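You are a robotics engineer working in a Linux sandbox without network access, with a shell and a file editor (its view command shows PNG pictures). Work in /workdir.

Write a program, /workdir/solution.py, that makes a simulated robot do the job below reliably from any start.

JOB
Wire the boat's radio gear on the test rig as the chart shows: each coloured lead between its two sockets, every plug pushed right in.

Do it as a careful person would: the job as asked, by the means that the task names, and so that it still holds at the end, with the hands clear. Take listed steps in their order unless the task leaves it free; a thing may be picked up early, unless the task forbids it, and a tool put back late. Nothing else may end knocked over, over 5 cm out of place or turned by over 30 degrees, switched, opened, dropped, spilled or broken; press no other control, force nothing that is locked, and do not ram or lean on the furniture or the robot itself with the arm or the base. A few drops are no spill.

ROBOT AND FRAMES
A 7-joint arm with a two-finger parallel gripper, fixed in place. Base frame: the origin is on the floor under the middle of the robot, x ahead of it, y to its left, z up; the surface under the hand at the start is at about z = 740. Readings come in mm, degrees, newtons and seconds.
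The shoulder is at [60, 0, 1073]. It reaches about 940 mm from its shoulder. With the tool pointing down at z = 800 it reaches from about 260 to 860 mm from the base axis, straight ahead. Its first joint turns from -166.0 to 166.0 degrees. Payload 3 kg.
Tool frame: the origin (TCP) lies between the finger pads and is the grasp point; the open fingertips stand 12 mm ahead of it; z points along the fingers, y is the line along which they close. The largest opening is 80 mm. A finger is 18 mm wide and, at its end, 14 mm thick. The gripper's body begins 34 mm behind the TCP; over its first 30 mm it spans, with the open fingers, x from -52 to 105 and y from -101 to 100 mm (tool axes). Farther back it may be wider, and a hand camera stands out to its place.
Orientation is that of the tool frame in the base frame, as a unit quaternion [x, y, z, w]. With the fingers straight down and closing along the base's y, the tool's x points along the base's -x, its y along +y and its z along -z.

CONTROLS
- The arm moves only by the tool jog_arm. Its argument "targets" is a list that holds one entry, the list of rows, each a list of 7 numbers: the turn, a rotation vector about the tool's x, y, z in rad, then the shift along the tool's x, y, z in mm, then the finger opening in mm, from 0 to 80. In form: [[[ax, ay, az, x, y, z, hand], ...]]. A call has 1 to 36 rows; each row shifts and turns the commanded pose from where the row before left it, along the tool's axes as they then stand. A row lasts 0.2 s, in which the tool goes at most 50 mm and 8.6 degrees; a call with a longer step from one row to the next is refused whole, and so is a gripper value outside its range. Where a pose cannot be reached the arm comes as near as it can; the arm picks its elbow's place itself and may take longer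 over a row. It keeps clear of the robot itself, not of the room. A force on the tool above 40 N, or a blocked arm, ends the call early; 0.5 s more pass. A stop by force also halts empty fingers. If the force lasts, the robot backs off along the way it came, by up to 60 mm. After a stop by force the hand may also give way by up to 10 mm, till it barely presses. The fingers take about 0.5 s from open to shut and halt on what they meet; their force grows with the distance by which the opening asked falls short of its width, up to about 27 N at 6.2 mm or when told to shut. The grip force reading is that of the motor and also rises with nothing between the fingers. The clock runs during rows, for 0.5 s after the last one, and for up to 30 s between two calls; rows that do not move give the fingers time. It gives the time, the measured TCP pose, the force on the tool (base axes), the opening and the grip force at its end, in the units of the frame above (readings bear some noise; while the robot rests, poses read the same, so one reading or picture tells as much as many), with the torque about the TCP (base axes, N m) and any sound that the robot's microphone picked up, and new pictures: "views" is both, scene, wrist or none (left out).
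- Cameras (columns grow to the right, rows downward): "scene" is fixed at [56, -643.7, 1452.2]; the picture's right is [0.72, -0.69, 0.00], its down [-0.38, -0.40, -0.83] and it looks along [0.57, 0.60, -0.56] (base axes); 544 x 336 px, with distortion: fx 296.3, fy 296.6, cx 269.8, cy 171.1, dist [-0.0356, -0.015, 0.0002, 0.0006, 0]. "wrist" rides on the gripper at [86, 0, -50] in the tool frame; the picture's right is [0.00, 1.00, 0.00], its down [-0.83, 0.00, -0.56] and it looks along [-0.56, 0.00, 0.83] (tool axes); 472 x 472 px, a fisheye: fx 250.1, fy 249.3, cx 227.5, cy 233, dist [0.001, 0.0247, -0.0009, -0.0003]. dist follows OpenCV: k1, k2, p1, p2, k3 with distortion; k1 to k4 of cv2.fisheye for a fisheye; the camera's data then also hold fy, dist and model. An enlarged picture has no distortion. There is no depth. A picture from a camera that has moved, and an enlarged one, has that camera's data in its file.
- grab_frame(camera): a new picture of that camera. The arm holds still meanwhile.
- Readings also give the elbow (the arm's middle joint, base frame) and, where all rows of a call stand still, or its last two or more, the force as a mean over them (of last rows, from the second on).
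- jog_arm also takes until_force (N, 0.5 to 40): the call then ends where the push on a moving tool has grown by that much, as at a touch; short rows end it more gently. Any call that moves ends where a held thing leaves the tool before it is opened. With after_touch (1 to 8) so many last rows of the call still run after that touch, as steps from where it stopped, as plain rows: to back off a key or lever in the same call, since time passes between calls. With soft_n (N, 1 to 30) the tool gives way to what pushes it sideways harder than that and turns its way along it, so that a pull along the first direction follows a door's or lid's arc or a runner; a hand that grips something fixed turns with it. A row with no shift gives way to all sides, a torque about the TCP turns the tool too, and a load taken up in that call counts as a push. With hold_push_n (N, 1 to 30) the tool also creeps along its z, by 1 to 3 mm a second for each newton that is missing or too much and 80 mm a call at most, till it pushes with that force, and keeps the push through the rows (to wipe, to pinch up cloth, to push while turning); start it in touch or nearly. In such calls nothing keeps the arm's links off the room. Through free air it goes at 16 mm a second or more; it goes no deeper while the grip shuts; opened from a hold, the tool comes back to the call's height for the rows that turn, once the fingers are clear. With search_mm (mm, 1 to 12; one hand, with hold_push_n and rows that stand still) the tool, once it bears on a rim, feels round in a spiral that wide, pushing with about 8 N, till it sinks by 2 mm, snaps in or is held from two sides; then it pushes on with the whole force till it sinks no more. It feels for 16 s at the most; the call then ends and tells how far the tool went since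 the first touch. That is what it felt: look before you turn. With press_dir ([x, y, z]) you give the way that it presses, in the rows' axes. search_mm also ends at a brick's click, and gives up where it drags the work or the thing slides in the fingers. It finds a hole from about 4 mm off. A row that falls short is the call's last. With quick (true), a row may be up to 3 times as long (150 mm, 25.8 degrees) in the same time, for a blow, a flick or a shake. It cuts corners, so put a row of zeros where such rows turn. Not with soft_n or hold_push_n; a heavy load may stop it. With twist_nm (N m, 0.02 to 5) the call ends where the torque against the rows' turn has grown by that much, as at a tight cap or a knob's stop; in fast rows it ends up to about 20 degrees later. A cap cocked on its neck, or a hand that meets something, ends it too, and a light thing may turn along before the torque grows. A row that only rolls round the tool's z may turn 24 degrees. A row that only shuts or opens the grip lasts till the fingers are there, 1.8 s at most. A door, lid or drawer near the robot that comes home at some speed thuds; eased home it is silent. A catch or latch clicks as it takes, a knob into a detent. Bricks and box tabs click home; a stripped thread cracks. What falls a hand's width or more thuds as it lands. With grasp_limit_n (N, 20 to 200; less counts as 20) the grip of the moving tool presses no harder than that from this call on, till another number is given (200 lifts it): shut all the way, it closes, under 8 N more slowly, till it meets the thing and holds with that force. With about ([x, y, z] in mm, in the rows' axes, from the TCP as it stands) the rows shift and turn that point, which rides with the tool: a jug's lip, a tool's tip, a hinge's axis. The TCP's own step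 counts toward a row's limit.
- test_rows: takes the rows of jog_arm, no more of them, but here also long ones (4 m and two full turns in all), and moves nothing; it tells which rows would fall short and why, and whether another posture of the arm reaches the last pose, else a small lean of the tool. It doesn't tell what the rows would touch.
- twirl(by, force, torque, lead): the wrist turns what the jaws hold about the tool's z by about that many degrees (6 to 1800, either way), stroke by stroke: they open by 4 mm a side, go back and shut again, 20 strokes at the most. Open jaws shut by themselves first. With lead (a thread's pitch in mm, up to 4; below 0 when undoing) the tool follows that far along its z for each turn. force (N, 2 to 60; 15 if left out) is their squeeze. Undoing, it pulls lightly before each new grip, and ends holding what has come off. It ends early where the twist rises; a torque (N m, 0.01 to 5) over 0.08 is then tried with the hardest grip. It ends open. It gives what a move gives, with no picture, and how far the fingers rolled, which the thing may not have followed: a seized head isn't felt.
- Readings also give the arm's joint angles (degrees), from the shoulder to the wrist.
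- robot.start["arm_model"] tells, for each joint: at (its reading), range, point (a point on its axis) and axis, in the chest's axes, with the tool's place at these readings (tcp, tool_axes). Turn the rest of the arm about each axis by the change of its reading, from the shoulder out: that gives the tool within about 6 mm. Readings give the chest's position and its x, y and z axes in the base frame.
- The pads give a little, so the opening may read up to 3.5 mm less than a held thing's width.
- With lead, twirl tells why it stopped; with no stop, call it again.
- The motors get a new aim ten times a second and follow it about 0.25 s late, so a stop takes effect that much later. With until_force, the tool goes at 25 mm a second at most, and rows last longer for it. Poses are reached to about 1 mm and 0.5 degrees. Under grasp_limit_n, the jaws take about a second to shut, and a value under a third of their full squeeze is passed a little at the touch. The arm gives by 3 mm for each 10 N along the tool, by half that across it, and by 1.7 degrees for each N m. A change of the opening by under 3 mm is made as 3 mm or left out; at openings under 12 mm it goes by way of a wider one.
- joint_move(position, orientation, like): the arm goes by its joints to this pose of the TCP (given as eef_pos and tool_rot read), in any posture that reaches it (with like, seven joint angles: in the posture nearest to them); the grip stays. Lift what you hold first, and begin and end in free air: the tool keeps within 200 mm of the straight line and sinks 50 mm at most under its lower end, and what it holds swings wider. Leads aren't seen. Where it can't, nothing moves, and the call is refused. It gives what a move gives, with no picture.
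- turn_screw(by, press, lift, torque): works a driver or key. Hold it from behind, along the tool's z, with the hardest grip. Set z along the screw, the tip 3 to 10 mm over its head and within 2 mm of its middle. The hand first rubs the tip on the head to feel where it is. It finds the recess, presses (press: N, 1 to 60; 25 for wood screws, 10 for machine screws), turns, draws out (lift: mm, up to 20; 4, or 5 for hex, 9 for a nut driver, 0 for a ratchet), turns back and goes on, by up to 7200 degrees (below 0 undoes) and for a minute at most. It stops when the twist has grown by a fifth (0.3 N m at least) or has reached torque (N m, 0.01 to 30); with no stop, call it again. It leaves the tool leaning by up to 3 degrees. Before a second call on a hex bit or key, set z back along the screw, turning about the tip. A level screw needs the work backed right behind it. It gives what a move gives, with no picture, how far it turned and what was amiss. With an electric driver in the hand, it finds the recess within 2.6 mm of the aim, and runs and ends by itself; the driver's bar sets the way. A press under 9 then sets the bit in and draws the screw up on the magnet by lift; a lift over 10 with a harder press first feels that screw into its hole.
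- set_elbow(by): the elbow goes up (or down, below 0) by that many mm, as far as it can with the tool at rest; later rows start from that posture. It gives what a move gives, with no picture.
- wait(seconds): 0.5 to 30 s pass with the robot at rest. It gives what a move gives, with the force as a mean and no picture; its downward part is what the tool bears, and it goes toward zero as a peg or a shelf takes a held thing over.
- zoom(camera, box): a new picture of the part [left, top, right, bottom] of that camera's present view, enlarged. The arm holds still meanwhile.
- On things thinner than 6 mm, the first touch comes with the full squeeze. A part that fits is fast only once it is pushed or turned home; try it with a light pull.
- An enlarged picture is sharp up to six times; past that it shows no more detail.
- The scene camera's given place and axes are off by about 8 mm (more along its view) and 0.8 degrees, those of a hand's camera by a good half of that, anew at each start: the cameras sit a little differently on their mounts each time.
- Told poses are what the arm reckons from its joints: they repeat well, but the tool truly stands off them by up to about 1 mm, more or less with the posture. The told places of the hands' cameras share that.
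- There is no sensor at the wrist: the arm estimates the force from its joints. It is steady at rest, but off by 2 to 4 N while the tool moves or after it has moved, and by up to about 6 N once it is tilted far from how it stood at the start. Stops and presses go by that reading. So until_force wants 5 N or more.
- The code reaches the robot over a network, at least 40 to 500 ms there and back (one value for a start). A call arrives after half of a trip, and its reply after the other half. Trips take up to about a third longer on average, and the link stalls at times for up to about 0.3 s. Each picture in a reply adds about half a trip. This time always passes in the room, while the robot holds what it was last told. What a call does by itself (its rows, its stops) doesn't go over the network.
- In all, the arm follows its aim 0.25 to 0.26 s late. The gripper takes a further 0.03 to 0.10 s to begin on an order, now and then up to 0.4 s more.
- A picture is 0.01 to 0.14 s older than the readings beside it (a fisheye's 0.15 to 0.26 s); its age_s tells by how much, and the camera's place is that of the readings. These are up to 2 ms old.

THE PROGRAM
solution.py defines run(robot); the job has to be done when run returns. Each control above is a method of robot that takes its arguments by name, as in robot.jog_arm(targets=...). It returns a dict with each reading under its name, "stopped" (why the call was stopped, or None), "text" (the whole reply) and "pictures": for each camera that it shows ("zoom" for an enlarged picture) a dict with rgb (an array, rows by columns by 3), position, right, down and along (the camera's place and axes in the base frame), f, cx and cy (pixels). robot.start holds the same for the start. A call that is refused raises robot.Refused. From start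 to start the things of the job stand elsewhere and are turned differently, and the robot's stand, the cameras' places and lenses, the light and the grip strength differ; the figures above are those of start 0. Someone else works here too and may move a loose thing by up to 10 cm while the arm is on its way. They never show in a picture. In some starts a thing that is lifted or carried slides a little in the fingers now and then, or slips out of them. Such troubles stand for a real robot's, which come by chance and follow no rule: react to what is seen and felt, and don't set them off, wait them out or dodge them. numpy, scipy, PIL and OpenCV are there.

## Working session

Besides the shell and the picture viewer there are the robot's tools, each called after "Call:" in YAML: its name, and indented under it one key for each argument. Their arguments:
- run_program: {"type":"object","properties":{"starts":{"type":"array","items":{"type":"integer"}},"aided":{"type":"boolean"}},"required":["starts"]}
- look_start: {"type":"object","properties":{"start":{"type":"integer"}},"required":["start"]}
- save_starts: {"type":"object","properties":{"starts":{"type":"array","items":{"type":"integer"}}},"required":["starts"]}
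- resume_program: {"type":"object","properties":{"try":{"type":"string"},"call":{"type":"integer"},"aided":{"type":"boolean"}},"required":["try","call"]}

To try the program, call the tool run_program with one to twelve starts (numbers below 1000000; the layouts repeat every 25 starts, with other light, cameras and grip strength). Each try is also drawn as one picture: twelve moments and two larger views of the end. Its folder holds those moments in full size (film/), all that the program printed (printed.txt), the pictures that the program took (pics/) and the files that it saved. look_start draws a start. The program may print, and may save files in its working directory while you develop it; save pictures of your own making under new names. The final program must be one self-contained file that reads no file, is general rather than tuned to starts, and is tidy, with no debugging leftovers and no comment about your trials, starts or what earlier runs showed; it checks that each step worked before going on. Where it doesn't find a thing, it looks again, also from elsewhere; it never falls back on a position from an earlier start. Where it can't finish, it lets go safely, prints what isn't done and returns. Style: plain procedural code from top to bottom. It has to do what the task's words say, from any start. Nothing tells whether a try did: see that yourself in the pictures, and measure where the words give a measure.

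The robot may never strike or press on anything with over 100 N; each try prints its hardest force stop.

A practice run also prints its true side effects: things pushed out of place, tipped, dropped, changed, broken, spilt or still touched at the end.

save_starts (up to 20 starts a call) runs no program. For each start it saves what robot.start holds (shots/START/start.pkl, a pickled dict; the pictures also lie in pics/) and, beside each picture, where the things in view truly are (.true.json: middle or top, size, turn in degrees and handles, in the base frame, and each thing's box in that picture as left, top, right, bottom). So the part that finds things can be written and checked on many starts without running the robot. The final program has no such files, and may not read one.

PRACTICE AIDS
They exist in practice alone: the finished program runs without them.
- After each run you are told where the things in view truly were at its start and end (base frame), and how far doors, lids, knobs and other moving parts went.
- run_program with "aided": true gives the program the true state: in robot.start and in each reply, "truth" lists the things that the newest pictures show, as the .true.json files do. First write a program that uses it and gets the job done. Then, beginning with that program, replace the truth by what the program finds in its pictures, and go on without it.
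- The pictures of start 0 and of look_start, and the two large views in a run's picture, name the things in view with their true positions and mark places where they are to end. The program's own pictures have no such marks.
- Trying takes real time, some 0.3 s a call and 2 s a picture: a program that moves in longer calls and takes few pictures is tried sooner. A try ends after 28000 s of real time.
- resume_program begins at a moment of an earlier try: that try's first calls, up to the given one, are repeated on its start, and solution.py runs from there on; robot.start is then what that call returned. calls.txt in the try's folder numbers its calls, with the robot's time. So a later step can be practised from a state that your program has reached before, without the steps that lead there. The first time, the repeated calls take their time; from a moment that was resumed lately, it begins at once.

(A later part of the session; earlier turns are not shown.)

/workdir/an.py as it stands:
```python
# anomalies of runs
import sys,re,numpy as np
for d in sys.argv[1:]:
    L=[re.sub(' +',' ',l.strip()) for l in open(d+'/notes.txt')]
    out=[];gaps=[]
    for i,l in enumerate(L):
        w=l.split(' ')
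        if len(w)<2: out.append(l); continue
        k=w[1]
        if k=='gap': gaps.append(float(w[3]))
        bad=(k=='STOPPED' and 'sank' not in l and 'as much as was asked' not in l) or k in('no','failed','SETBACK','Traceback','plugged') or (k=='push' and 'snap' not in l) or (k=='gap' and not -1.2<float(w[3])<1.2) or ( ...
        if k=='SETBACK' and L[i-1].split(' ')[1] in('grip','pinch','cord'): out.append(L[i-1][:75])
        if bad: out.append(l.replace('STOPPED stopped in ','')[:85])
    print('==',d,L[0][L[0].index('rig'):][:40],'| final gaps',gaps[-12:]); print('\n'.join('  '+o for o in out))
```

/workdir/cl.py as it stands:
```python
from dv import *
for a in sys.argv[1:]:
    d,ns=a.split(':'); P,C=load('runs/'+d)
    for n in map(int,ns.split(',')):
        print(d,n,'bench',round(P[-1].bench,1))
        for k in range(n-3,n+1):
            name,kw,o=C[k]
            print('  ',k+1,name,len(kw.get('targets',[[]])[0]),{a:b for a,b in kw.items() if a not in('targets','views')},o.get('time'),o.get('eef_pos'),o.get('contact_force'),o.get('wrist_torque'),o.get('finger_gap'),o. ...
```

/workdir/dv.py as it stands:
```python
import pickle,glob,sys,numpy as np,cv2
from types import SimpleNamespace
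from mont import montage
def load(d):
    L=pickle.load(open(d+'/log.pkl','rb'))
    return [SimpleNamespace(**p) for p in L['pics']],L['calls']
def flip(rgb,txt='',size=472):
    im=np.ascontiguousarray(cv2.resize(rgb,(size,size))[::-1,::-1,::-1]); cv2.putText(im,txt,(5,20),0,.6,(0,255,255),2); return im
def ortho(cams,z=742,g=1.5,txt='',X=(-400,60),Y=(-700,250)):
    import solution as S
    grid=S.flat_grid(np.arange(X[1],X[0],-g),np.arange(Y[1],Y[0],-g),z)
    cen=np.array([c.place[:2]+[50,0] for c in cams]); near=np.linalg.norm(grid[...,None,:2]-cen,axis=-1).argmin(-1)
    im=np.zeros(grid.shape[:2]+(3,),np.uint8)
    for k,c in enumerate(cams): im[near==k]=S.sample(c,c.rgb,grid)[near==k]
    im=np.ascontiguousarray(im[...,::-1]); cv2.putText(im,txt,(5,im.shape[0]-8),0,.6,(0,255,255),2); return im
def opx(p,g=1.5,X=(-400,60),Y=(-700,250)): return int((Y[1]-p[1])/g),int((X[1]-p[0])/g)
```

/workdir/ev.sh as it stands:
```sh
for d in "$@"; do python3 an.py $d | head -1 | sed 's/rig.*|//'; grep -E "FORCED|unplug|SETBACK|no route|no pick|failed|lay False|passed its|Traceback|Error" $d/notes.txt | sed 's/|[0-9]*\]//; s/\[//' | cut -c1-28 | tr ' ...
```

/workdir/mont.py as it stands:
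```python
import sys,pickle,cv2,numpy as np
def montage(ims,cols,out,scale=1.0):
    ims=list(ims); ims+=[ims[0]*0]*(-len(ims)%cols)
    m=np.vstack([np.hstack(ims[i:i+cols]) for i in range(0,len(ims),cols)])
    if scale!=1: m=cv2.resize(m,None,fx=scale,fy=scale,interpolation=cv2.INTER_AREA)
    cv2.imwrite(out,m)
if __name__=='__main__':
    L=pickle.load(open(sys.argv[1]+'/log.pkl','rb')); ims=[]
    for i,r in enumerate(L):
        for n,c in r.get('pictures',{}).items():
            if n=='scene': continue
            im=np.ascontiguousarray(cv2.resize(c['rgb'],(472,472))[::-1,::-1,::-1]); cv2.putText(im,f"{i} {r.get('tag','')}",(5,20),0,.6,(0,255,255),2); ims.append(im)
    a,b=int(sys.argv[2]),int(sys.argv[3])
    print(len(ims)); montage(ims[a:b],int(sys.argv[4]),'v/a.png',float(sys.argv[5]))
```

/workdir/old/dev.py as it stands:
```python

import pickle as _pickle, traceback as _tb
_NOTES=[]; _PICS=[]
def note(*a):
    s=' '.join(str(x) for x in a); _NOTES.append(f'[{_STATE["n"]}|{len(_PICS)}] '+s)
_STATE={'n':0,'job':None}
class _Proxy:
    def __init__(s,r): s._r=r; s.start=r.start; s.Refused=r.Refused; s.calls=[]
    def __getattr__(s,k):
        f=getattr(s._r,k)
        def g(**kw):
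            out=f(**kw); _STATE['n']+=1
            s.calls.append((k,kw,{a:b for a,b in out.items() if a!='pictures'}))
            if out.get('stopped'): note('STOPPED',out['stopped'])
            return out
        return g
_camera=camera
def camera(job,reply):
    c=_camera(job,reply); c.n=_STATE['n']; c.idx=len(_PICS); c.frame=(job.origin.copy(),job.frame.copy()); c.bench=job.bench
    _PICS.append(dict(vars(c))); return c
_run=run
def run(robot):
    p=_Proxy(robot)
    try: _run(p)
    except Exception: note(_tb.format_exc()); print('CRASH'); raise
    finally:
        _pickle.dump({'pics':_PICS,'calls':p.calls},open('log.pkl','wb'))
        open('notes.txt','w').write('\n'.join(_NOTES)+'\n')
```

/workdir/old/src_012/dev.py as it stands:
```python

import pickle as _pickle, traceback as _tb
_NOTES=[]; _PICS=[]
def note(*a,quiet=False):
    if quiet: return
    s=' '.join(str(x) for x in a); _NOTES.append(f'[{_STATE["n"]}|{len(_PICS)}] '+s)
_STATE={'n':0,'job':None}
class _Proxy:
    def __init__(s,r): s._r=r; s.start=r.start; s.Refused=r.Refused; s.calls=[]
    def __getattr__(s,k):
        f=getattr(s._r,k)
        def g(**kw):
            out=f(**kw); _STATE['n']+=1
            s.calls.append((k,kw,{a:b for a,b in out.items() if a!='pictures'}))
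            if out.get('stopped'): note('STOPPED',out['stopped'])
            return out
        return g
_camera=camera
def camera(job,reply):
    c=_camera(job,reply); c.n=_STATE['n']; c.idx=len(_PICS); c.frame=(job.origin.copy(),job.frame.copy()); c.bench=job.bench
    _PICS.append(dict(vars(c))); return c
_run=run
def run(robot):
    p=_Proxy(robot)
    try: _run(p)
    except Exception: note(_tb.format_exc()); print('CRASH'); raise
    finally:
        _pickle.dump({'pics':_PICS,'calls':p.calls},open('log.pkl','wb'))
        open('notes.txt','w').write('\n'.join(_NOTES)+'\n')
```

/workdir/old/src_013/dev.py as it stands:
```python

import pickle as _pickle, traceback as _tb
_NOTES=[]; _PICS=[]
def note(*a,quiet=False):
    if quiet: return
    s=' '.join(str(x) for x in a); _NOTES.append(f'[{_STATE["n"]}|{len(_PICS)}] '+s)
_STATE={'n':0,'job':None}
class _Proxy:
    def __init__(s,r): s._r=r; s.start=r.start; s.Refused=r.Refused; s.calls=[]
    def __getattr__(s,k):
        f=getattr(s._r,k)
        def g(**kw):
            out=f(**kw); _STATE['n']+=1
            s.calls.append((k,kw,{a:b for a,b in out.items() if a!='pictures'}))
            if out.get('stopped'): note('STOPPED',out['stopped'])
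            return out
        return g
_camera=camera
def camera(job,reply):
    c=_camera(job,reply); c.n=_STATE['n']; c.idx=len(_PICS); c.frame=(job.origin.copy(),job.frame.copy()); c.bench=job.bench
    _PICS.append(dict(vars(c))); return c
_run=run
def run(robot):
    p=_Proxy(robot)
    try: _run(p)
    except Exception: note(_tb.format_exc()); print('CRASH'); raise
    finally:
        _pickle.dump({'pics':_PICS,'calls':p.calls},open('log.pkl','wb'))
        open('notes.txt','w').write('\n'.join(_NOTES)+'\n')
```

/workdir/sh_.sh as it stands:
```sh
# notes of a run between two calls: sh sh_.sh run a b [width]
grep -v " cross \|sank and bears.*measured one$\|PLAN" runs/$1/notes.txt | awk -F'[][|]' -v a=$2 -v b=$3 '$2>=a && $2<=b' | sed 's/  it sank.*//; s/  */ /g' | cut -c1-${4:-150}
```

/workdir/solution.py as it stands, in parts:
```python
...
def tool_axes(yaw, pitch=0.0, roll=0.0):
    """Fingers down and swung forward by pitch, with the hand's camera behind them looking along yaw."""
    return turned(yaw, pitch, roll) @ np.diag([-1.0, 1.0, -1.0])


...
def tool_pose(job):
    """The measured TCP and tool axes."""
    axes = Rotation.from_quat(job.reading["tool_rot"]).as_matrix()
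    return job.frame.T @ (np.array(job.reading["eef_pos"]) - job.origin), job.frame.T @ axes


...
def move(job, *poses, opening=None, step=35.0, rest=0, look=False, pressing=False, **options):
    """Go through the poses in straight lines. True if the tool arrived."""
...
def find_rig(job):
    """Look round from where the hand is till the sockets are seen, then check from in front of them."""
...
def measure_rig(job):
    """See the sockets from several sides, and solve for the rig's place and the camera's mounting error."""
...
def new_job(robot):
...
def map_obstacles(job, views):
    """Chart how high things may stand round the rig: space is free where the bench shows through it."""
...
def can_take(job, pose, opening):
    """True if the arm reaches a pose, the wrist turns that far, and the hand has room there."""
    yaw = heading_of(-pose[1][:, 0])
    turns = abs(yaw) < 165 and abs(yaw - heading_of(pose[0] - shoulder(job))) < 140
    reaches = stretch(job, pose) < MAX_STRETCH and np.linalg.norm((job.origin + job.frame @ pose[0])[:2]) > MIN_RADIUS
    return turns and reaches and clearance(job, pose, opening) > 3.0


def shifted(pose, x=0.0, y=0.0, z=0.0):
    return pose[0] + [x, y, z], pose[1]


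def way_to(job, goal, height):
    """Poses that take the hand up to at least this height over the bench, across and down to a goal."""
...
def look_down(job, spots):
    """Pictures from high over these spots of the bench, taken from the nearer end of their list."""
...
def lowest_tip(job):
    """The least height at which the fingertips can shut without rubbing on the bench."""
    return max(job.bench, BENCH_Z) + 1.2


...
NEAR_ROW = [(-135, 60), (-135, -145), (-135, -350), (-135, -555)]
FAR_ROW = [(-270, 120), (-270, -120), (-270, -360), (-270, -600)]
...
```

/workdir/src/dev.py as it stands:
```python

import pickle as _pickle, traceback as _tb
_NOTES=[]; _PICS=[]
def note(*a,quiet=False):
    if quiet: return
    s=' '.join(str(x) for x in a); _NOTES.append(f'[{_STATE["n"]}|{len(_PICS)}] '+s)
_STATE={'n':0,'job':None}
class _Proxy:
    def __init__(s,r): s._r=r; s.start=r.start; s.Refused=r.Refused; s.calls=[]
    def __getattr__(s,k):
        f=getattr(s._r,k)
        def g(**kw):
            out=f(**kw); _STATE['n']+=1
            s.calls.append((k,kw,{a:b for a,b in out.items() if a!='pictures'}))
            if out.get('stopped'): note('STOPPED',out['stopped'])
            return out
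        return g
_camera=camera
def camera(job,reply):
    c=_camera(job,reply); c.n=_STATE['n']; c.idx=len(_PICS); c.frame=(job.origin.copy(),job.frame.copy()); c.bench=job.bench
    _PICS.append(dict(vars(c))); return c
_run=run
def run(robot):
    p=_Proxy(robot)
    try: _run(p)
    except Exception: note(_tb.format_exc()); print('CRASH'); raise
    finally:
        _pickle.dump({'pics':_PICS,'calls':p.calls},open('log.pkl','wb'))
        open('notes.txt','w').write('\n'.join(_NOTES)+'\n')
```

Call:
run_program:
  starts: [45,28,50,51,52,53,54,55]

```text
start 45: the program ran to its end; ended at 1011 s after 372 calls; force stops 0; side effects: none; picture: runs/019_start45/film.png
truly, at the start (base frame, mm): red lead middle [303.0, 491.0, 743.0]; red plug middle [364.0, 553.0, 746.0], turned -62.0 degrees; red plug middle [389.0, 507.0, 746.0], turned -62.0 degrees; yellow lead middle [373.0, 640.0, 743.0]; yellow plug middle [367.0, 727.0, 746.0], turned -14.0 degrees; yellow plug middle [417.0, 715.0, 746.0], turned -14.0 degrees; white lead middle [501.0, 389.0, 743.0]; white plug middle [531.0, 471.0, 746.0], turned -37.0 degrees; white plug middle [573.0, 440.0, 746.0], turned -37.0 degrees; orange lead middle [411.0, 526.0, 743.0]; orange plug middle [474.0, 587.0, 746.0], turned -63.0 degrees; orange plug middle [498.0, 541.0, 746.0], turned -63.0 degrees; blue lead middle [754.0, 110.0, 743.0]; blue plug middle [798.0, 185.0, 746.0], turned -48.0 degrees; blue plug middle [833.0, 147.0, 746.0], turned -48.0 degrees; green lead middle [543.0, 304.0, 743.0]
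truly, at the end (base frame, mm): red lead middle [464.0, 533.0, 753.0]; red plug middle [469.0, 636.0, 763.0], turned -45.0 degrees; red plug middle [568.0, 537.0, 763.0], turned -45.0 degrees; yellow lead middle [502.0, 490.0, 753.0]; yellow plug middle [520.0, 585.0, 764.0], turned -45.0 degrees; yellow plug middle [594.0, 512.0, 763.0], turned -45.0 degrees; white lead middle [597.0, 393.0, 761.0]; white plug middle [619.0, 486.0, 763.0], turned -45.0 degrees; white plug middle [688.0, 417.0, 763.0], turned -45.0 degrees; orange lead middle [669.0, 332.0, 763.0]; orange plug middle [663.0, 442.0, 764.0], turned -45.0 degrees; orange plug middle [780.0, 325.0, 764.0], turned -45.0 degrees; blue lead middle [713.0, 286.0, 754.0]; blue plug middle [714.0, 391.0, 764.0], turned -45.0 degrees; blue plug middle [818.0, 287.0, 764.0], turned -45.0 degrees; green lead middle [747.0, 255.0, 752.0]
setbacks 0 moves 7

start 28: the program ran to its end; ended at 1170 s after 446 calls; force stops 0; side effects: none; picture: runs/019_start28/film.png
truly, at the start (base frame, mm): red lead middle [231.0, 581.0, 743.0]; red plug middle [278.0, 654.0, 746.0], turned -50.0 degrees; red plug middle [312.0, 614.0, 746.0], turned -50.0 degrees; yellow lead middle [172.0, 701.0, 743.0]; yellow plug middle [195.0, 785.0, 746.0], turned -32.0 degrees; yellow plug middle [238.0, 757.0, 746.0], turned -32.0 degrees; white lead middle [412.0, 417.0, 743.0]; white plug middle [446.0, 497.0, 746.0], turned -40.0 degrees; white plug middle [486.0, 464.0, 746.0], turned -40.0 degrees; orange lead middle [340.0, 574.0, 743.0]; orange plug middle [390.0, 645.0, 746.0], turned -53.0 degrees; orange plug middle [422.0, 604.0, 746.0], turned -53.0 degrees; blue lead middle [599.0, 244.0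, 743.0]; blue plug middle [641.0, 320.0, 746.0], turned -46.0 degrees; blue plug middle [677.0, 282.0, 746.0], turned -46.0 degrees; green lead middle [576.0, 366.0, 743.0]
truly, at the end (base frame, mm): red lead middle [323.0, 674.0, 752.0]; red plug middle [328.0, 778.0, 763.0], turned -45.0 degrees; red plug middle [427.0, 679.0, 764.0], turned -45.0 degrees; yellow lead middle [358.0, 633.0, 755.0]; yellow plug middle [379.0, 727.0, 763.0], turned -45.0 degrees; yellow plug middle [452.0, 653.0, 763.0], turned -45.0 degrees; white lead middle [455.0, 536.0, 752.0]; white plug middle [478.0, 628.0, 763.0], turned -45.0 degrees; white plug middle [547.0, 559.0, 763.0], turned -45.0 degrees; orange lead middle [528.0, 474.0, 761.0]; orange plug middle [521.0, 584.0, 763.0], turned -45.0 degrees; orange plug middle [639.0, 466.0, 764.0], turned -45.0 degrees; blue lead middle [572.0, 427.0, 752.0]; blue plug middle [572.0, 533.0, 763.0], turned -45.0 degrees; blue plug middle [677.0, 428.0, 764.0], turned -45.0 degrees; green lead middle [609.0, 396.0, 755.0]
setbacks 5 moves 7

start 50: the program ran to its end; ended at 1136 s after 425 calls; force stops 0; side effects: none; picture: runs/019_start50/film.png
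truly, at the start (base frame, mm): red lead middle [519.0, 374.0, 743.0]; red plug middle [590.0, 424.0, 747.0], turned -72.0 degrees; red plug middle [606.0, 374.0, 746.0], turned -72.0 degrees; yellow lead middle [591.0, 435.0, 743.0]; yellow plug middle [676.0, 459.0, 746.0], turned -92.0 degrees; yellow plug middle [674.0, 407.0, 746.0], turned -92.0 degrees; white lead middle [591.0, 78.0, 743.0]; white plug middle [659.0, 133.0, 746.0], turned -68.0 degrees; white plug middle [679.0, 85.0, 746.0], turned -68.0 degrees; orange lead middle [617.0, 207.0, 743.0]; orange plug middle [701.0, 232.0, 746.0], turned -91.0 degrees; orange plug middle [700.0, 180.0, 746.0], turned -91.0 degrees; blue lead middle [553.0, -159.0, 743.0]; blue plug middle [629.0, -117.0, 746.0], turned -78.0 degrees; blue plug middle [640.0, -168.0, 746.0], turned -78.0 degrees; green lead middle [546.0, -2.0, 743.0]
truly, at the end (base frame, mm): red lead middle [655.0, 348.0, 752.0]; red plug middle [732.0, 418.0, 763.0], turned -90.0 degrees; red plug middle [732.0, 278.0, 763.0], turned -90.0 degrees; yellow lead middle [651.0, 293.0, 753.0]; yellow plug middle [732.0, 242.0, 763.0], turned -90.0 degrees; white lead middle [651.0, 158.0, 751.0]; white plug middle [732.0, 206.0, 763.0], turned -90.0 degrees; white plug middle [732.0, 108.0, 763.0], turned -90.0 degrees; orange lead middle [659.0, 61.0, 753.0]; orange plug middle [732.0, 144.0, 763.0], turned -90.0 degrees; orange plug middle [731.0, -22.0, 764.0], turned -91.0 degrees; blue lead middle [656.0, -3.0, 753.0]; blue plug middle [732.0, 72.0, 763.0], turned -90.0 degrees; blue plug middle [732.0, -76.0, 763.0], turned -90.0 degrees; green lead middle [659.0, -48.0, 752.0]; green plug middle [732.0, 36.0, 763.0], turned -90.0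 degrees
setbacks 0 moves 10

start 51: the program ran to its end; ended at 926 s after 371 calls; force stops 0; side effects: none; picture: runs/019_start51/film.png
truly, at the start (base frame, mm): red lead middle [515.0, 214.0, 743.0]; red plug middle [599.0, 240.0, 746.0], turned -89.0 degrees; red plug middle [599.0, 188.0, 746.0], turned -89.0 degrees; yellow lead middle [548.0, 302.0, 743.0]; yellow plug middle [629.0, 334.0, 746.0], turned -86.0 degrees; yellow plug middle [633.0, 282.0, 746.0], turned -86.0 degrees; white lead middle [534.0, 2.0, 743.0]; white plug middle [620.0, 18.0, 746.0], turned -96.0 degrees; white plug middle [614.0, -34.0, 746.0], turned -96.0 degrees; orange lead middle [597.0, 115.0, 743.0]; orange plug middle [676.0, 153.0, 746.0], turned -82.0 degrees; orange plug middle [683.0, 102.0, 746.0], turned -82.0 degrees; blue lead middle [603.0, -310.0, 744.0]; blue plug middle [691.0, -303.0, 747.0], turned -102.0 degrees; blue plug middle [678.0, -354.0, 746.0], turned -103.0 degrees; green lead middle [635.0, -249.0, 743.0]
truly, at the end (base frame, mm): red lead middle [655.0, 148.0, 752.0]; red plug middle [732.0, 218.0, 763.0], turned -90.0 degrees; red plug middle [731.0, 78.0, 764.0], turned -90.0 degrees; yellow lead middle [651.0, 94.0, 756.0]; yellow plug middle [732.0, 42.0, 763.0], turned -90.0 degrees; white lead middle [650.0, -44.0, 756.0]; white plug middle [731.0, 6.0, 764.0], turned -90.0 degrees; white plug middle [731.0, -92.0, 764.0], turned -90.0 degrees; orange lead middle [658.0, -140.0, 758.0]; orange plug middle [731.0, -56.0, 764.0], turned -90.0 degrees; orange plug middle [732.0, -222.0, 763.0], turned -90.0 degrees; blue lead middle [656.0, -202.0, 752.0]; blue plug middle [732.0, -128.0, 763.0],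 turned -90.0 degrees; blue plug middle [731.0, -276.0, 764.0], turned -90.0 degrees; green lead middle [659.0, -247.0, 753.0]; green plug middle [732.0, -164.0, 763.0], turned -90.0 degrees
setbacks 0 moves 7

start 52: the program ran to its end; ended at 860 s after 354 calls; force stops 0; side effects: none; picture: runs/019_start52/film.png
truly, at the start (base frame, mm): red lead middle [348.0, 480.0, 743.0]; red plug middle [394.0, 554.0, 746.0], turned -49.0 degrees; red plug middle [429.0, 515.0, 746.0], turned -49.0 degrees; yellow lead middle [388.0, 637.0, 743.0]; yellow plug middle [403.0, 723.0, 746.0], turned -28.0 degrees; yellow plug middle [449.0, 699.0, 746.0], turned -28.0 degrees; white lead middle [500.0, 360.0, 744.0]; white plug middle [531.0, 442.0, 747.0], turned -37.0 degrees; white plug middle [572.0, 410.0, 746.0], turned -38.0 degrees; orange lead middle [511.0, 435.0, 743.0]; orange plug middle [541.0, 517.0, 746.0], turned -38.0 degrees; orange plug middle [582.0, 485.0, 746.0], turned -38.0 degrees; blue lead middle [733.0, 105.0, 743.0]; blue plug middle [781.0, 178.0, 746.0], turned -50.0 degrees; blue plug middle [814.0, 138.0, 746.0], turned -50.0 degrees; green lead middle [625.0, 303.0, 743.0]
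truly, at the end (base frame, mm): red lead middle [465.0, 531.0, 755.0]; red plug middle [469.0, 636.0, 764.0], turned -45.0 degrees; red plug middle [568.0, 537.0, 764.0], turned -45.0 degrees; yellow lead middle [500.0, 492.0, 751.0]; yellow plug middle [520.0, 585.0, 763.0], turned -45.0 degrees; yellow plug middle [594.0, 512.0, 763.0], turned -45.0 degrees; white lead middle [597.0, 394.0, 752.0]; white plug middle [619.0, 486.0, 763.0], turned -45.0 degrees; white plug middle [688.0, 417.0, 763.0], turned -45.0 degrees; orange lead middle [669.0, 333.0, 754.0]; orange plug middle [663.0, 442.0, 763.0], turned -45.0 degrees; orange plug middle [780.0, 325.0, 763.0], turned -45.0 degrees; blue lead middle [713.0, 286.0, 751.0]; blue plug middle [714.0, 391.0, 763.0], turned -45.0 degrees; blue plug middle [819.0, 287.0, 763.0], turned -45.0 degrees; green lead middle [747.0, 255.0, 753.0]
setbacks 0 moves 6

start 53: the program ran to its end; ended at 1063 s after 389 calls; force stops 0; side effects: none; picture: runs/019_start53/film.png
truly, at the start (base frame, mm): red lead middle [231.0, 581.0, 743.0]; red plug middle [278.0, 654.0, 746.0], turned -50.0 degrees; red plug middle [312.0, 614.0, 746.0], turned -50.0 degrees; yellow lead middle [172.0, 701.0, 743.0]; yellow plug middle [195.0, 785.0, 746.0], turned -32.0 degrees; yellow plug middle [239.0, 757.0, 746.0], turned -32.0 degrees; white lead middle [412.0, 417.0, 743.0]; white plug middle [446.0, 497.0, 746.0], turned -40.0 degrees; white plug middle [486.0, 464.0, 746.0], turned -40.0 degrees; orange lead middle [340.0, 574.0, 743.0]; orange plug middle [390.0, 645.0, 746.0], turned -53.0 degrees; orange plug middle [422.0, 604.0, 746.0], turned -53.0 degrees; blue lead middle [599.0, 244.0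, 743.0]; blue plug middle [641.0, 320.0, 746.0], turned -46.0 degrees; blue plug middle [677.0, 282.0, 746.0], turned -46.0 degrees; green lead middle [576.0, 366.0, 743.0]
truly, at the end (base frame, mm): red lead middle [324.0, 673.0, 751.0]; red plug middle [328.0, 778.0, 763.0], turned -45.0 degrees; red plug middle [427.0, 679.0, 763.0], turned -45.0 degrees; yellow lead middle [358.0, 633.0, 754.0]; yellow plug middle [379.0, 727.0, 763.0], turned -45.0 degrees; yellow plug middle [452.0, 653.0, 763.0], turned -45.0 degrees; white lead middle [455.0, 536.0, 752.0]; white plug middle [478.0, 628.0, 763.0], turned -45.0 degrees; white plug middle [547.0, 558.0, 764.0], turned -45.0 degrees; orange lead middle [528.0, 474.0, 755.0]; orange plug middle [522.0, 584.0, 763.0], turned -45.0 degrees; orange plug middle [639.0, 466.0, 763.0], turned -45.0 degrees; blue lead middle [572.0, 427.0, 753.0]; blue plug middle [572.0, 533.0, 764.0], turned -45.0 degrees; blue plug middle [677.0, 428.0, 764.0], turned -44.0 degrees; green lead middle [606.0, 397.0, 752.0]
setbacks 0 moves 8

start 54: the program ran to its end; ended at 942 s after 384 calls; force stops 0; side effects: none; picture: runs/019_start54/film.png
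truly, at the start (base frame, mm): red lead middle [240.0, 694.0, 743.0]; red plug middle [288.0, 767.0, 746.0], turned -50.0 degrees; red plug middle [321.0, 727.0, 746.0], turned -50.0 degrees; yellow lead middle [145.0, 793.0, 743.0]; yellow plug middle [216.0, 845.0, 746.0], turned -71.0 degrees; yellow plug middle [232.0, 796.0, 746.0], turned -71.0 degrees; white lead middle [387.0, 471.0, 744.0]; white plug middle [417.0, 553.0, 747.0], turned -37.0 degrees; white plug middle [458.0, 522.0, 746.0], turned -37.0 degrees; orange lead middle [414.0, 537.0, 743.0]; orange plug middle [427.0, 623.0, 746.0], turned -27.0 degrees; orange plug middle [474.0, 600.0, 746.0], turned -27.0 degrees; blue lead middle [486.0, 315.0, 743.0]; blue plug middle [512.0, 399.0, 746.0], turned -35.0 degrees; blue plug middle [555.0, 369.0, 746.0], turned -35.0 degrees; green lead middle [546.0, 396.0, 743.0]
truly, at the end (base frame, mm): red lead middle [323.0, 672.0, 757.0]; red plug middle [328.0, 778.0, 764.0], turned -45.0 degrees; red plug middle [427.0, 679.0, 763.0], turned -45.0 degrees; yellow lead middle [359.0, 632.0, 762.0]; yellow plug middle [379.0, 727.0, 763.0], turned -45.0 degrees; yellow plug middle [452.0, 653.0, 763.0], turned -45.0 degrees; white lead middle [455.0, 536.0, 752.0]; white plug middle [478.0, 628.0, 763.0], turned -45.0 degrees; white plug middle [547.0, 558.0, 764.0], turned -45.0 degrees; orange lead middle [530.0, 473.0, 753.0]; orange plug middle [522.0, 584.0, 763.0], turned -44.0 degrees; orange plug middle [639.0, 467.0, 763.0], turned -45.0 degrees; blue lead middle [571.0, 426.0, 756.0]; blue plug middle [572.0, 533.0, 764.0], turned -45.0 degrees; blue plug middle [677.0, 428.0, 764.0], turned -45.0 degrees; green lead middle [609.0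, 395.0, 752.0]
setbacks 0 moves 7

start 55: the program ran to its end; ended at 967 s after 389 calls; force stops 0; side effects: none; picture: runs/019_start55/film.png
truly, at the start (base frame, mm): red lead middle [587.0, 220.0, 743.0]; red plug middle [653.0, 277.0, 746.0], turned -66.0 degrees; red plug middle [675.0, 230.0, 746.0], turned -66.0 degrees; yellow lead middle [644.0, 360.0, 743.0]; yellow plug middle [724.0, 397.0, 746.0], turned -82.0 degrees; yellow plug middle [731.0, 346.0, 746.0], turned -82.0 degrees; white lead middle [548.0, 29.0, 743.0]; white plug middle [633.0, 50.0, 746.0], turned -93.0 degrees; white plug middle [630.0, -2.0, 746.0], turned -93.0 degrees; orange lead middle [620.0, 114.0, 743.0]; orange plug middle [704.0, 139.0, 746.0], turned -91.0 degrees; orange plug middle [703.0, 87.0, 746.0], turned -91.0 degrees; blue lead middle [495.0, -301.0, 743.0]; blue plug middle [556.0, -239.0, 746.0], turned -62.0 degrees; blue plug middle [581.0, -285.0, 746.0], turned -62.0 degrees; green lead middle [588.0, -63.0, 743.0]
truly, at the end (base frame, mm): red lead middle [655.0, 197.0, 752.0]; red plug middle [732.0, 268.0, 763.0], turned -90.0 degrees; yellow lead middle [652.0, 142.0, 752.0]; yellow plug middle [732.0, 92.0, 763.0], turned -90.0 degrees; white lead middle [651.0, 6.0, 751.0]; white plug middle [732.0, 56.0, 763.0], turned -90.0 degrees; white plug middle [732.0, -42.0, 763.0], turned -90.0 degrees; orange lead middle [659.0, -88.0, 752.0]; orange plug middle [732.0, -6.0, 763.0], turned -90.0 degrees; orange plug middle [731.0, -172.0, 764.0], turned -90.0 degrees; blue lead middle [656.0, -153.0, 752.0]; blue plug middle [732.0, -78.0, 763.0], turned -90.0 degrees; blue plug middle [732.0, -226.0, 763.0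], turned -90.0 degrees; green lead middle [659.0, -197.0, 754.0]; green plug middle [732.0, -114.0, 763.0], turned -90.0 degrees; green plug middle [732.0, -280.0, 763.0], turned -89.0 degrees
setbacks 1 moves 7
```

```bash
cd /workdir; sh ev.sh runs/019_*; sh sh_.sh 019_start28 0 500 200 | grep -B5 SETBACK | cut -c1-230 | head -60
```

```text
== runs/019_start28  final gaps [-0.2, -0.1, -0.1, -0.3, -1.2, 0.1, -0.9, 0.1, 0.0, 0.0, 0.0, 0.4]
33 lay False 0.0 [-331. -200;35 S-orange;65 lay False 0.0 [-331. -320;67 S-white;148 lay False 0.0 [-331. -7;150 S-red;196 lay False 0.0 [-331. -35;198 S-blue;211 lay False 0.0 [-331. -35;213 S-blue;
== runs/019_start45  final gaps [0.3, 0.2, 0.1, 0.2, -0.7, 0.1, -0.4, 0.0, 0.1, 0.3, 0.1, -0.3]

== runs/019_start50  final gaps [-0.4, -0.2, -0.2, 0.1, -1.1, 0.5, -0.4, 0.0, 0.1, 0.0, 0.0, 0.1]

== runs/019_start51  final gaps [0.7, 0.8, 0.7, 0.5, -0.6, 0.1, -0.3, 0.3, 0.2, -0.1, 0.1, -0.2]

== runs/019_start52  final gaps [-0.8, -0.6, -0.3, 0.0, 0.2, 0.2, 0.4, 0.1, 0.3, 0.4, 0.1, 0.4]

== runs/019_start53  final gaps [0.9, 0.4, 0.7, 0.3, -0.2, 0.8, -0.4, 0.3, 0.2, 0.5, 0.2, 0.1]

== runs/019_start54  final gaps [0.2, 0.9, 0.7, -0.1, 0.2, 0.3, 0.6, 1.2, 0.7, 0.8, 0.8, 0.5]

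== runs/019_start55  final gaps [0.1, 0.5, 0.3, 0.4, -0.1, 0.5, 0.6, 0.5, 0.6, 0.7, 0.6, 0.6]
253 lay False 2.7 [-331. -22;256 S-yellow;
[25|24] SCENE [] r79(-134,-52,-4|0.82)(-138,-104,-4|0.79) y79(-101,99,12|0.63)(-89,48,13|0.74) w79(-126,-281,7|0.66)(-121,-334,5|0.71) o79(-61,-138,-8|0.72)(-68,-190,-6|0.71) b79(-113,-546,-2|0.78)(-1
[29|26] cord orange 2 [-196. -142. 740.] 74 1.0 2.0 0.0
[32|26] pinch [0.4 0.6 0.1] 1.7
[33|26] STOPPED stopped in row 1: the held thing left the tool; the commanded pose is now the measured one
[33|26] lay False 0.0 [-331. -200. 757.] 90
[35|26] SETBACK orange
--
[57|36] SCENE [] r79(-134,-52,-4|0.81)(-139,-104,-4|0.78) y79(-101,99,12|0.64)(-89,48,12|0.73) w79(-126,-281,7|0.66)(-121,-333,5|0.71) o79(-209,-178,-17|0.74)(-198,-228,4|0.66) b79(-113,-546,-2|0.79)(
[61|38] cord white 2 [-259. -310. 740.] 82 1.0 1.5 1.0
[64|38] pinch [ 0.3 -0.4 0.4] 2.0
[65|38] STOPPED stopped in row 3: the held thing left the tool; the commanded pose is now the measured one
[65|38] lay False 0.0 [-331. -320. 757.] 90
[67|38] SETBACK white
--
[140|68] SCENE [4, 6] r79(-134,-52,-4|0.81)(-138,-104,-4|0.79) y79(-199,85,2|0.65)(-191,27,6|0.68) o79(-208,-178,-16|0.74)(-198,-228,4|0.67) b79(-113,-545,-2|0.79)(-115,-597,-1|0.74) g79(-41,-457,-10|
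[144|70] cord red 2 [-270. -61. 740.] 71 1.0 1.5 0.0
[147|70] pinch [0.1 0.6 0.2] 2.0
[148|70] STOPPED stopped in row 12: the held thing left the tool; the commanded pose is now the measured one
[148|70] lay False 0.0 [-331. -70. 757.] 90
[150|70] SETBACK red
--
[188|88] SCENE [0, 2, 4, 6] y79(-199,85,1|0.64)(-191,27,6|0.69) o79(-209,-179,-16|0.74)(-198,-228,4|0.69) b79(-114,-546,-2|0.79)(-115,-598,-1|0.72) g79(-41,-457,-12|0.72)(-51,-508,-11|0.73)
[192|90] cord blue 2 [-246. -564. 740.] 83 0.99 2.0 0.0
[195|90] pinch [ 0.5 -0.1 0.1] 2.0
[196|90] STOPPED stopped in row 3: the held thing left the tool; the commanded pose is now the measured one
[196|90] lay False 0.0 [-331. -350. 757.] 90
[198|90] SETBACK blue
[203|94] SCENE [0, 2, 4, 6] y79(-199,85,2|0.65)(-190,27,6|0.69) o79(-209,-179,-16|0.73)(-198,-229,4|0.70) b79(-111,-546,-6|0.81)(-116,-599,4|0.73) g79(-41,-457,-11|0.73)(-51,-508,-12|0.73)
[207|96] cord blue 2 [-242. -563. 740.] 81 0.99 1.0 0.0
[210|96] pinch [ 0.1 -0.1 0.1] 2.4
[211|96] STOPPED stopped in row 9: the held thing left the tool; the commanded pose is now the measured one
[211|96] lay False 0.0 [-331. -350. 757.] 90
[213|96] SETBACK blue
```

View /workdir/runs/019_start28/film.png

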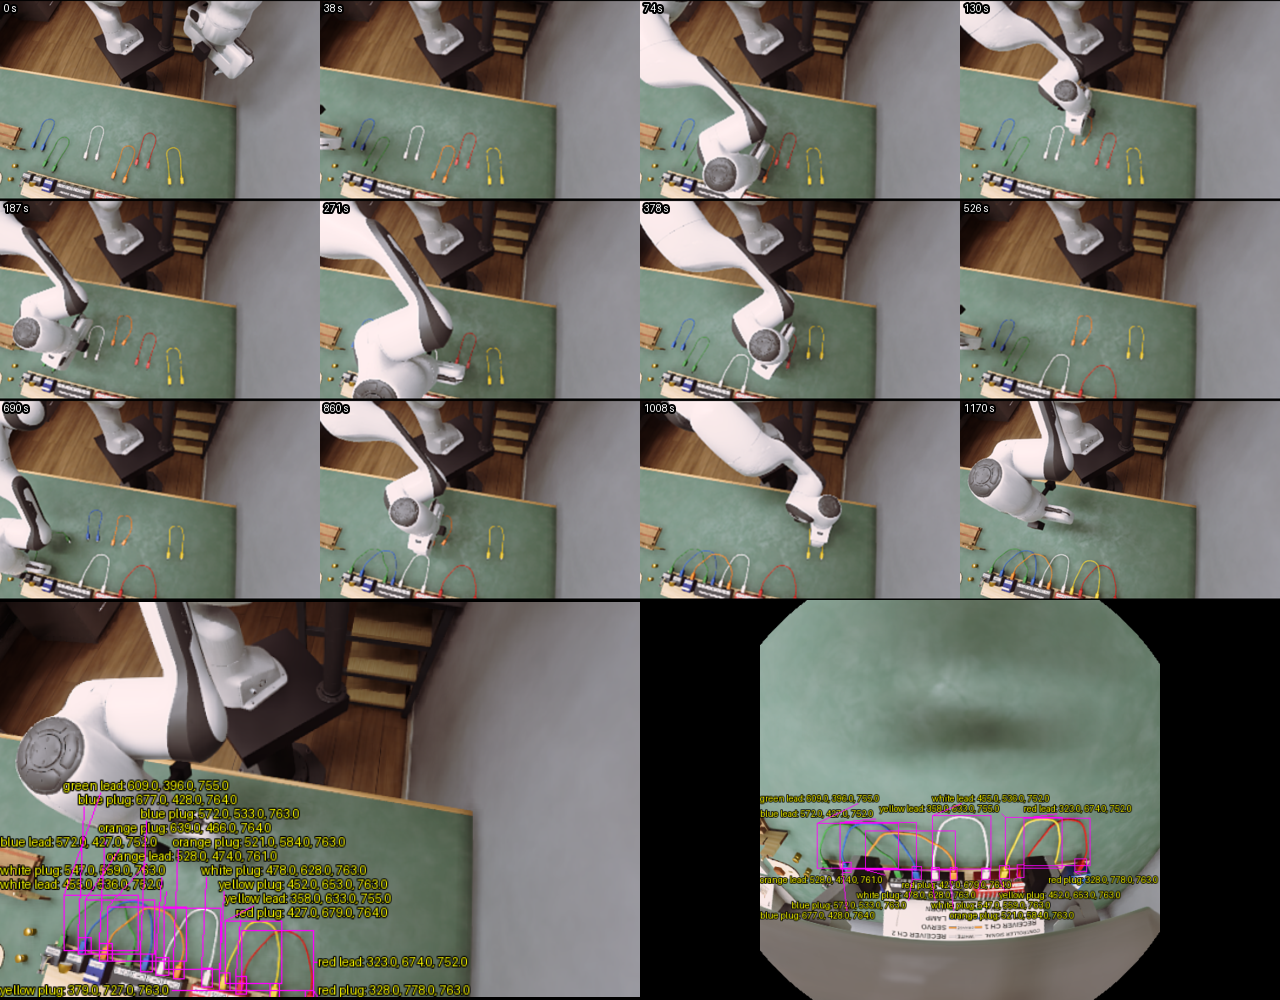

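```bash
cd /workdir && cat > src/x3.py <<'EOF'


def run(robot):
    job = new_job(robot)
    find_rig(job); measure_rig(job)
    views = look_down(job, NEAR_ROW) + look_down(job, FAR_ROW)
    map_obstacles(job, views)
    print("bench", round(job.bench, 1))
    for y, yaw in ((130, 90), (-240, 90), (-350, -90), (-480, 60)):
        grip = np.array([-340.0, y, lowest_tip(job) + 12]), tool_axes(yaw)
        if not can_take(job, grip, 18): continue
        move(job, *way_to(job, shifted(grip, z=20), 70), opening=18)
        out = []
        def rd(t): out.append(f"{t} {job.aim[0][2] - 752:.1f}>{tool_pose(job)[0][2] - 752:.1f} f{job.reading['contact_force'][2]:.1f}{'S' if job.reading['stopped'] else ''}")
        move(job, *(shifted(grip, z=z) for z in (5, 3, 2, 1, 0, -1, -2, -3)), step=4, rest=1, until_force=9, pressing=True); rd("touch")
        z = tool_pose(job)[0][2]
        move(job, shifted(job.aim, z=-1.5), rest=1, pressing=True); rd("more")
        move(job, shifted(job.aim, z=z + 0.7 - job.aim[0][2]), rest=1, pressing=True); rd("up")
        move(job, rest=2, pressing=True); rd("rest")
        move(job, opening=0, rest=4, pressing=True); rd("shut")
        print(y, " | ".join(out))
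        move(job, shifted(job.aim, z=30), opening=18)
EOF
cat build.sh; cat src/x3.py >> solution.py
```

```text
cd /workdir; cat src/a_base.py src/b_see.py src/c_do.py src/dev.py > solution.py; python3 -m pyflakes solution.py 2>/dev/null; python3 -c "import solution"
```

Call:
run_program:
  starts: [28,23,26]
  aided: true

```text
start 28: the program ran to its end; ended at 120 s after 49 calls; force stops 0; side effects: none; picture: runs/020_start28/film.png
truly, at the start (base frame, mm): red lead middle [231.0, 581.0, 743.0]; red plug middle [278.0, 654.0, 746.0], turned -50.0 degrees; red plug middle [312.0, 614.0, 746.0], turned -50.0 degrees; yellow lead middle [172.0, 701.0, 743.0]; yellow plug middle [195.0, 785.0, 746.0], turned -32.0 degrees; yellow plug middle [238.0, 757.0, 746.0], turned -32.0 degrees; white lead middle [412.0, 417.0, 743.0]; white plug middle [446.0, 497.0, 746.0], turned -40.0 degrees; white plug middle [486.0, 464.0, 746.0], turned -40.0 degrees; orange lead middle [340.0, 574.0, 743.0]; orange plug middle [390.0, 645.0, 746.0], turned -53.0 degrees; orange plug middle [422.0, 604.0, 746.0], turned -53.0 degrees; blue lead middle [599.0, 244.0, 743.0]; blue plug middle [641.0, 320.0, 746.0], turned -46.0 degrees; blue plug middle [677.0, 282.0, 746.0], turned -46.0 degrees; green lead middle [576.0, 366.0, 743.0]
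truly, at the end (base frame, mm): red lead middle [231.0, 581.0, 743.0]; red plug middle [278.0, 654.0, 746.0], turned -50.0 degrees; red plug middle [312.0, 614.0, 746.0], turned -50.0 degrees; yellow lead middle [172.0, 701.0, 743.0]; yellow plug middle [195.0, 785.0, 746.0], turned -32.0 degrees; yellow plug middle [238.0, 757.0, 746.0], turned -32.0 degrees; white lead middle [412.0, 417.0, 743.0]; white plug middle [446.0, 497.0, 746.0], turned -40.0 degrees; white plug middle [486.0, 464.0, 746.0], turned -40.0 degrees; orange lead middle [340.0, 574.0, 743.0]; orange plug middle [390.0, 645.0, 746.0], turned -53.0 degrees; orange plug middle [422.0, 604.0, 746.0], turned -53.0 degrees; blue lead middle [599.0, 244.0, 743.0]; blue plug middle [641.0, 320.0, 746.0], turned -46.0 degrees; blue plug middle [677.0, 282.0, 746.0], turned -46.0 degrees; green lead middle [576.0, 366.0, 743.0]
bench 738.3
130 touch -1.8>-1.0 f1.5 | more -3.3>-1.2 f5.7 | up -0.3>-0.1 f1.6 | rest -0.3>-0.0 f1.5 | shut -0.3>-0.0 f1.5
-240 touch -1.8>-0.6 f3.5 | more -3.3>-0.6 f10.0 | up 0.1>0.1 f0.2 | rest 0.1>0.2 f0.2 | shut 0.1>0.2 f0.2
-350 touch -1.8>-0.7 f3.2 | more -3.3>-0.8 f7.7 | up -0.0>-0.0 f1.0 | rest -0.0>-0.0 f1.1 | shut -0.0>-0.0 f1.1
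-480 touch -1.8>-0.7 f4.1 | more -3.3>-0.7 f7.4 | up -0.0>0.1 f0.8 | rest -0.0>0.1 f0.8 | shut -0.0>0.1 f0.8

start 23: the program ran to its end; ended at 92 s after 48 calls; force stops 0; side effects: none; picture: runs/020_start23/film.png
truly, at the start (base frame, mm): red lead middle [287.0, 514.0, 744.0]; red plug middle [292.0, 602.0, 746.0], turned -20.0 degrees; red plug middle [341.0, 584.0, 747.0], turned -20.0 degrees; yellow lead middle [192.0, 673.0, 743.0]; yellow plug middle [237.0, 748.0, 746.0], turned -48.0 degrees; yellow plug middle [272.0, 710.0, 746.0], turned -48.0 degrees; white lead middle [430.0, 417.0, 743.0]; white plug middle [470.0, 464.0, 746.0], turned -26.0 degrees; white plug middle [517.0, 441.0, 746.0], turned -26.0 degrees; orange lead middle [337.0, 579.0, 744.0]; orange plug middle [376.0, 662.0, 746.0], turned -51.0 degrees; orange plug middle [409.0, 621.0, 746.0], turned -51.0 degrees; blue lead middle [538.0, 263.0, 743.0]; blue plug middle [599.0, 325.0, 746.0], turned -62.0 degrees; blue plug middle [624.0, 279.0, 746.0], turned -62.0 degrees; green lead middle [411.0, 313.0, 743.0]
truly, at the end (base frame, mm): red lead middle [287.0, 514.0, 744.0]; red plug middle [292.0, 602.0, 746.0], turned -20.0 degrees; red plug middle [341.0, 584.0, 747.0], turned -20.0 degrees; yellow lead middle [192.0, 673.0, 743.0]; yellow plug middle [237.0, 748.0, 746.0], turned -48.0 degrees; yellow plug middle [272.0, 710.0, 746.0], turned -48.0 degrees; white lead middle [430.0, 417.0, 743.0]; white plug middle [470.0, 464.0, 746.0], turned -26.0 degrees; white plug middle [517.0, 441.0, 746.0], turned -26.0 degrees; orange lead middle [337.0, 579.0, 744.0]; orange plug middle [376.0, 662.0, 746.0], turned -51.0 degrees; orange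 plug middle [409.0, 621.0, 746.0], turned -51.0 degrees; blue lead middle [538.0, 263.0, 743.0]; blue plug middle [599.0, 325.0, 746.0], turned -62.0 degrees; blue plug middle [624.0, 279.0, 746.0], turned -62.0 degrees; green lead middle [411.0, 313.0, 743.0]
bench 740.9
130 touch -0.9>0.8 f5.7 | more -2.4>0.8 f10.0 | up 1.5>0.8 f1.2 | rest 1.5>0.8 f0.8 | shut 1.5>0.8 f0.6
-240 touch -0.9>0.6 f7.4 | more -2.4>0.5 f13.2 | up 1.3>0.6 f2.0 | rest 1.3>0.6 f1.9 | shut 1.3>0.6 f1.7
-350 touch -0.9>53.0 f0.5 | more -2.4>51.1 f0.5 | up 53.7>71.1 f-1.1 | rest 53.7>71.2 f-1.0 | shut 53.7>71.2 f-1.0
-480 touch -0.9>101.1 f0.4 | more -2.4>100.2 f0.4 | up 101.8>203.9 f-0.3 | rest 101.8>203.9 f-0.2 | shut 101.8>203.9 f-0.3

start 26: the program ran to its end; ended at 100 s after 48 calls; force stops 0; side effects: none; picture: runs/020_start26/film.png
truly, at the start (base frame, mm): red lead middle [515.0, 214.0, 743.0]; red plug middle [599.0, 240.0, 746.0], turned -90.0 degrees; red plug middle [599.0, 188.0, 746.0], turned -90.0 degrees; yellow lead middle [548.0, 302.0, 743.0]; yellow plug middle [629.0, 334.0, 746.0], turned -86.0 degrees; yellow plug middle [633.0, 282.0, 746.0], turned -86.0 degrees; white lead middle [534.0, 1.0, 743.0]; white plug middle [620.0, 17.0, 746.0], turned -96.0 degrees; white plug middle [614.0, -34.0, 746.0], turned -96.0 degrees; orange lead middle [597.0, 115.0, 743.0]; orange plug middle [676.0, 153.0, 746.0], turned -82.0 degrees; orange plug middle [683.0, 101.0, 746.0], turned -82.0 degrees; blue lead middle [603.0, -310.0, 744.0]; blue plug middle [690.0, -304.0, 747.0], turned -102.0 degrees; blue plug middle [678.0, -354.0, 746.0], turned -103.0 degrees; green lead middle [635.0, -249.0, 743.0]
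truly, at the end (base frame, mm): red lead middle [515.0, 214.0, 743.0]; white lead middle [534.0, 1.0, 743.0]; white plug middle [620.0, 17.0, 746.0], turned -96.0 degrees; white plug middle [614.0, -34.0, 746.0], turned -96.0 degrees; orange lead middle [597.0, 115.0, 743.0]; orange plug middle [683.0, 101.0, 746.0], turned -82.0 degrees; blue lead middle [603.0, -310.0, 744.0]; blue plug middle [690.0, -304.0, 747.0], turned -102.0 degrees; blue plug middle [678.0, -354.0, 746.0], turned -103.0 degrees; green lead middle [635.0, -249.0, 743.0]; green plug middle [691.0, -182.0, 746.0], turned -57.0 degrees; green plug middle [720.0, -225.0, 746.0], turned -56.0 degrees
bench 740.0
130 touch -1.8>0.4 f7.0 | more -3.3>0.4 f10.0 | up 1.1>1.3 f0.5 | rest 1.1>1.4 f0.5 | shut 1.1>1.4 f0.5
-240 touch 0.3>0.3 f1.0S | more -1.2>0.2 f3.7 | up 1.0>0.7 f0.6 | rest 1.0>0.8 f0.6 | shut 1.0>0.8 f0.6
-350 touch -1.8>57.1 f-0.5 | more -3.3>56.1 f-0.3 | up 57.8>66.4 f-1.4 | rest 57.8>66.3 f-1.4 | shut 57.8>66.4 f-1.7
-480 touch -1.8>96.7 f0.4 | more -3.3>95.6 f1.7 | up 97.4>196.6 f-1.6 | rest 97.4>196.6 f-1.5 | shut 97.4>196.6 f-1.5
```

```bash
cd /workdir && grep -n "" runs/020_start26/calls.txt | sed -n 34,40p | cut -c1-420; sh sh_.sh 019_start55 240 275 220; python3 cl.py 019_start55:253
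```

```text
34:34 82.4 s jog_arm
35:35 83.4 s jog_arm
36:36 84.5 s jog_arm
37:37 85.5 s jog_arm
38:38 86.6 s jog_arm
39:39 88.3 s jog_arm
40:40 89.8 s jog_arm
[240|104] gap 7 0.5 [-0. 0.3 0. ] 0.77
[244|108] SCENE [0, 2, 4, 5, 6, 7, 9, 10] y79(-21,129,6|0.68)(-13,78,6|0.62) g79(-205,-69,14|0.78)(-201,-116,26|0.71)
[248|110] cord yellow 2 [-149. 88. 743.] 93 1.0 2.0 0.0
[251|110] pinch [ 0.4 -0.3 0.4] 2.7
[253|110] lay False 2.7 [-331. -220. 758.] 90
[256|110] SETBACK yellow
[261|114] SCENE [0, 2, 4, 5, 6, 7, 9, 10] y79(-124,-19,-96|0.73)(-155,-52,-96|0.73) g79(-205,-70,14|0.80)(-202,-116,26|0.70)
[265|116] cord yellow 2 [-167. 64. 743.] 89 1.0 1.5 0.0
[268|116] pinch [-0. 0.4 0.4] 2.4
[270|116] lay True 2.4 [-361. -220. 758.] 90
019_start55 253 bench 740.6
   251 jog_arm 4 {} 626.0 [593.6, 354.9, 753.8] [0.8, 0.4, 2.6] [-0.03, 0.1, -0.03] 2.7 23.4 None None
   252 jog_arm 13 {'until_force': 10} 634.4 [662.9, 357.9, 934.8] [0.8, 1.5, -1.2] [-0.09, -0.01, -0.02] 2.7 24.1 None None
   253 jog_arm 35 {} 642.0 [459.5, 46.5, 803.4] [1.2, 0.4, 0.0] [0.02, 0.18, 0.04] 2.7 24.4 None None
   254 jog_arm 23 {'until_force': 12} 656.2 [596.2, 355.2, 760.3] [1.1, -1.7, -2.0] [0.2, -0.02, -0.05] 3.0 24.3 None None
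```

```bash
cd /workdir && python3 - <<'EOF'
from dv import *
P,C=load('runs/019_start55'); print(C[252][2]['text'])
import solution as S
from scipy.spatial.transform import Rotation
o=C[251][2]; p=np.array(o['eef_pos']); R=Rotation.from_quat(o['tool_rot']).as_matrix()
for r in C[252][1]['targets'][0]:
    p=p+R@np.array(r[3:6]); R=R@Rotation.from_rotvec(r[:3]).as_matrix()
print(p.round(1),Rotation.from_matrix(R).as_quat().round(3))
# how often do calls end far from the aim without a stop?
import glob
for d in sorted(glob.glob('runs/01[89]_*')):
    P,C=load(d); last=None; out=[]
    for k,(n,kw,o) in enumerate(C):
        if n!='jog_arm': continue
        if last is not None and not o['stopped'] and 'hold_push_n' not in kw:
            p=np.array(last['eef_pos']); R=Rotation.from_quat(last['tool_rot']).as_matrix()
            for r in kw['targets'][0]:
                p=p+R@np.array(r[3:6]); R=R@Rotation.from_rotvec(r[:3]).as_matrix()
            e=np.linalg.norm(p-o['eef_pos']); a=np.degrees((Rotation.from_matrix(R).inv()*Rotation.from_quat(o['tool_rot'])).magnitude())
            if e>4 or a>3: out.append(f'{k+1}:{e:.0f}mm/{a:.0f}d')
        last=o
    print(d[5:],' '.join(out))
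EOF
```

```text
time: 642.0
eef_pos: [459.5, 46.5, 803.4]
tool_rot: [0.71, -0.705, 0.002, -0.001]
contact_force: [1.2, 0.4, 0.0]
wrist_torque: [0.02, 0.18, 0.04]
finger_gap: 2.7
finger_force: 24.4
joint angles: [-9.4, 12.3, 13.3, 154.7, -12.5, 13.4, -74.7]
elbow: [206.9, -4.9, 1364.9]
joints allow a turn about the tool's z of: [250.0, -170.0]
chest position: [-0.1, -0.1, 1073.0]
chest axes: [[1.0, 0.0, 0.0], [0.0, 1.0, 0.0], [0.0, 0.0, 1.0]]
[457.1  47.3 806.5] [-0.706  0.708  0.001 -0.001]
018_start26 
018_start28 
018_start38 
018_start45 
018_start46 
018_start47 
018_start49 
019_start28 
019_start45 
019_start50 172:10mm/1d 247:4mm/1d
019_start51 
019_start52 
019_start53 86:7mm/1d
019_start54 239:11mm/1d 375:7mm/1d
019_start55 253:4mm/1d
```

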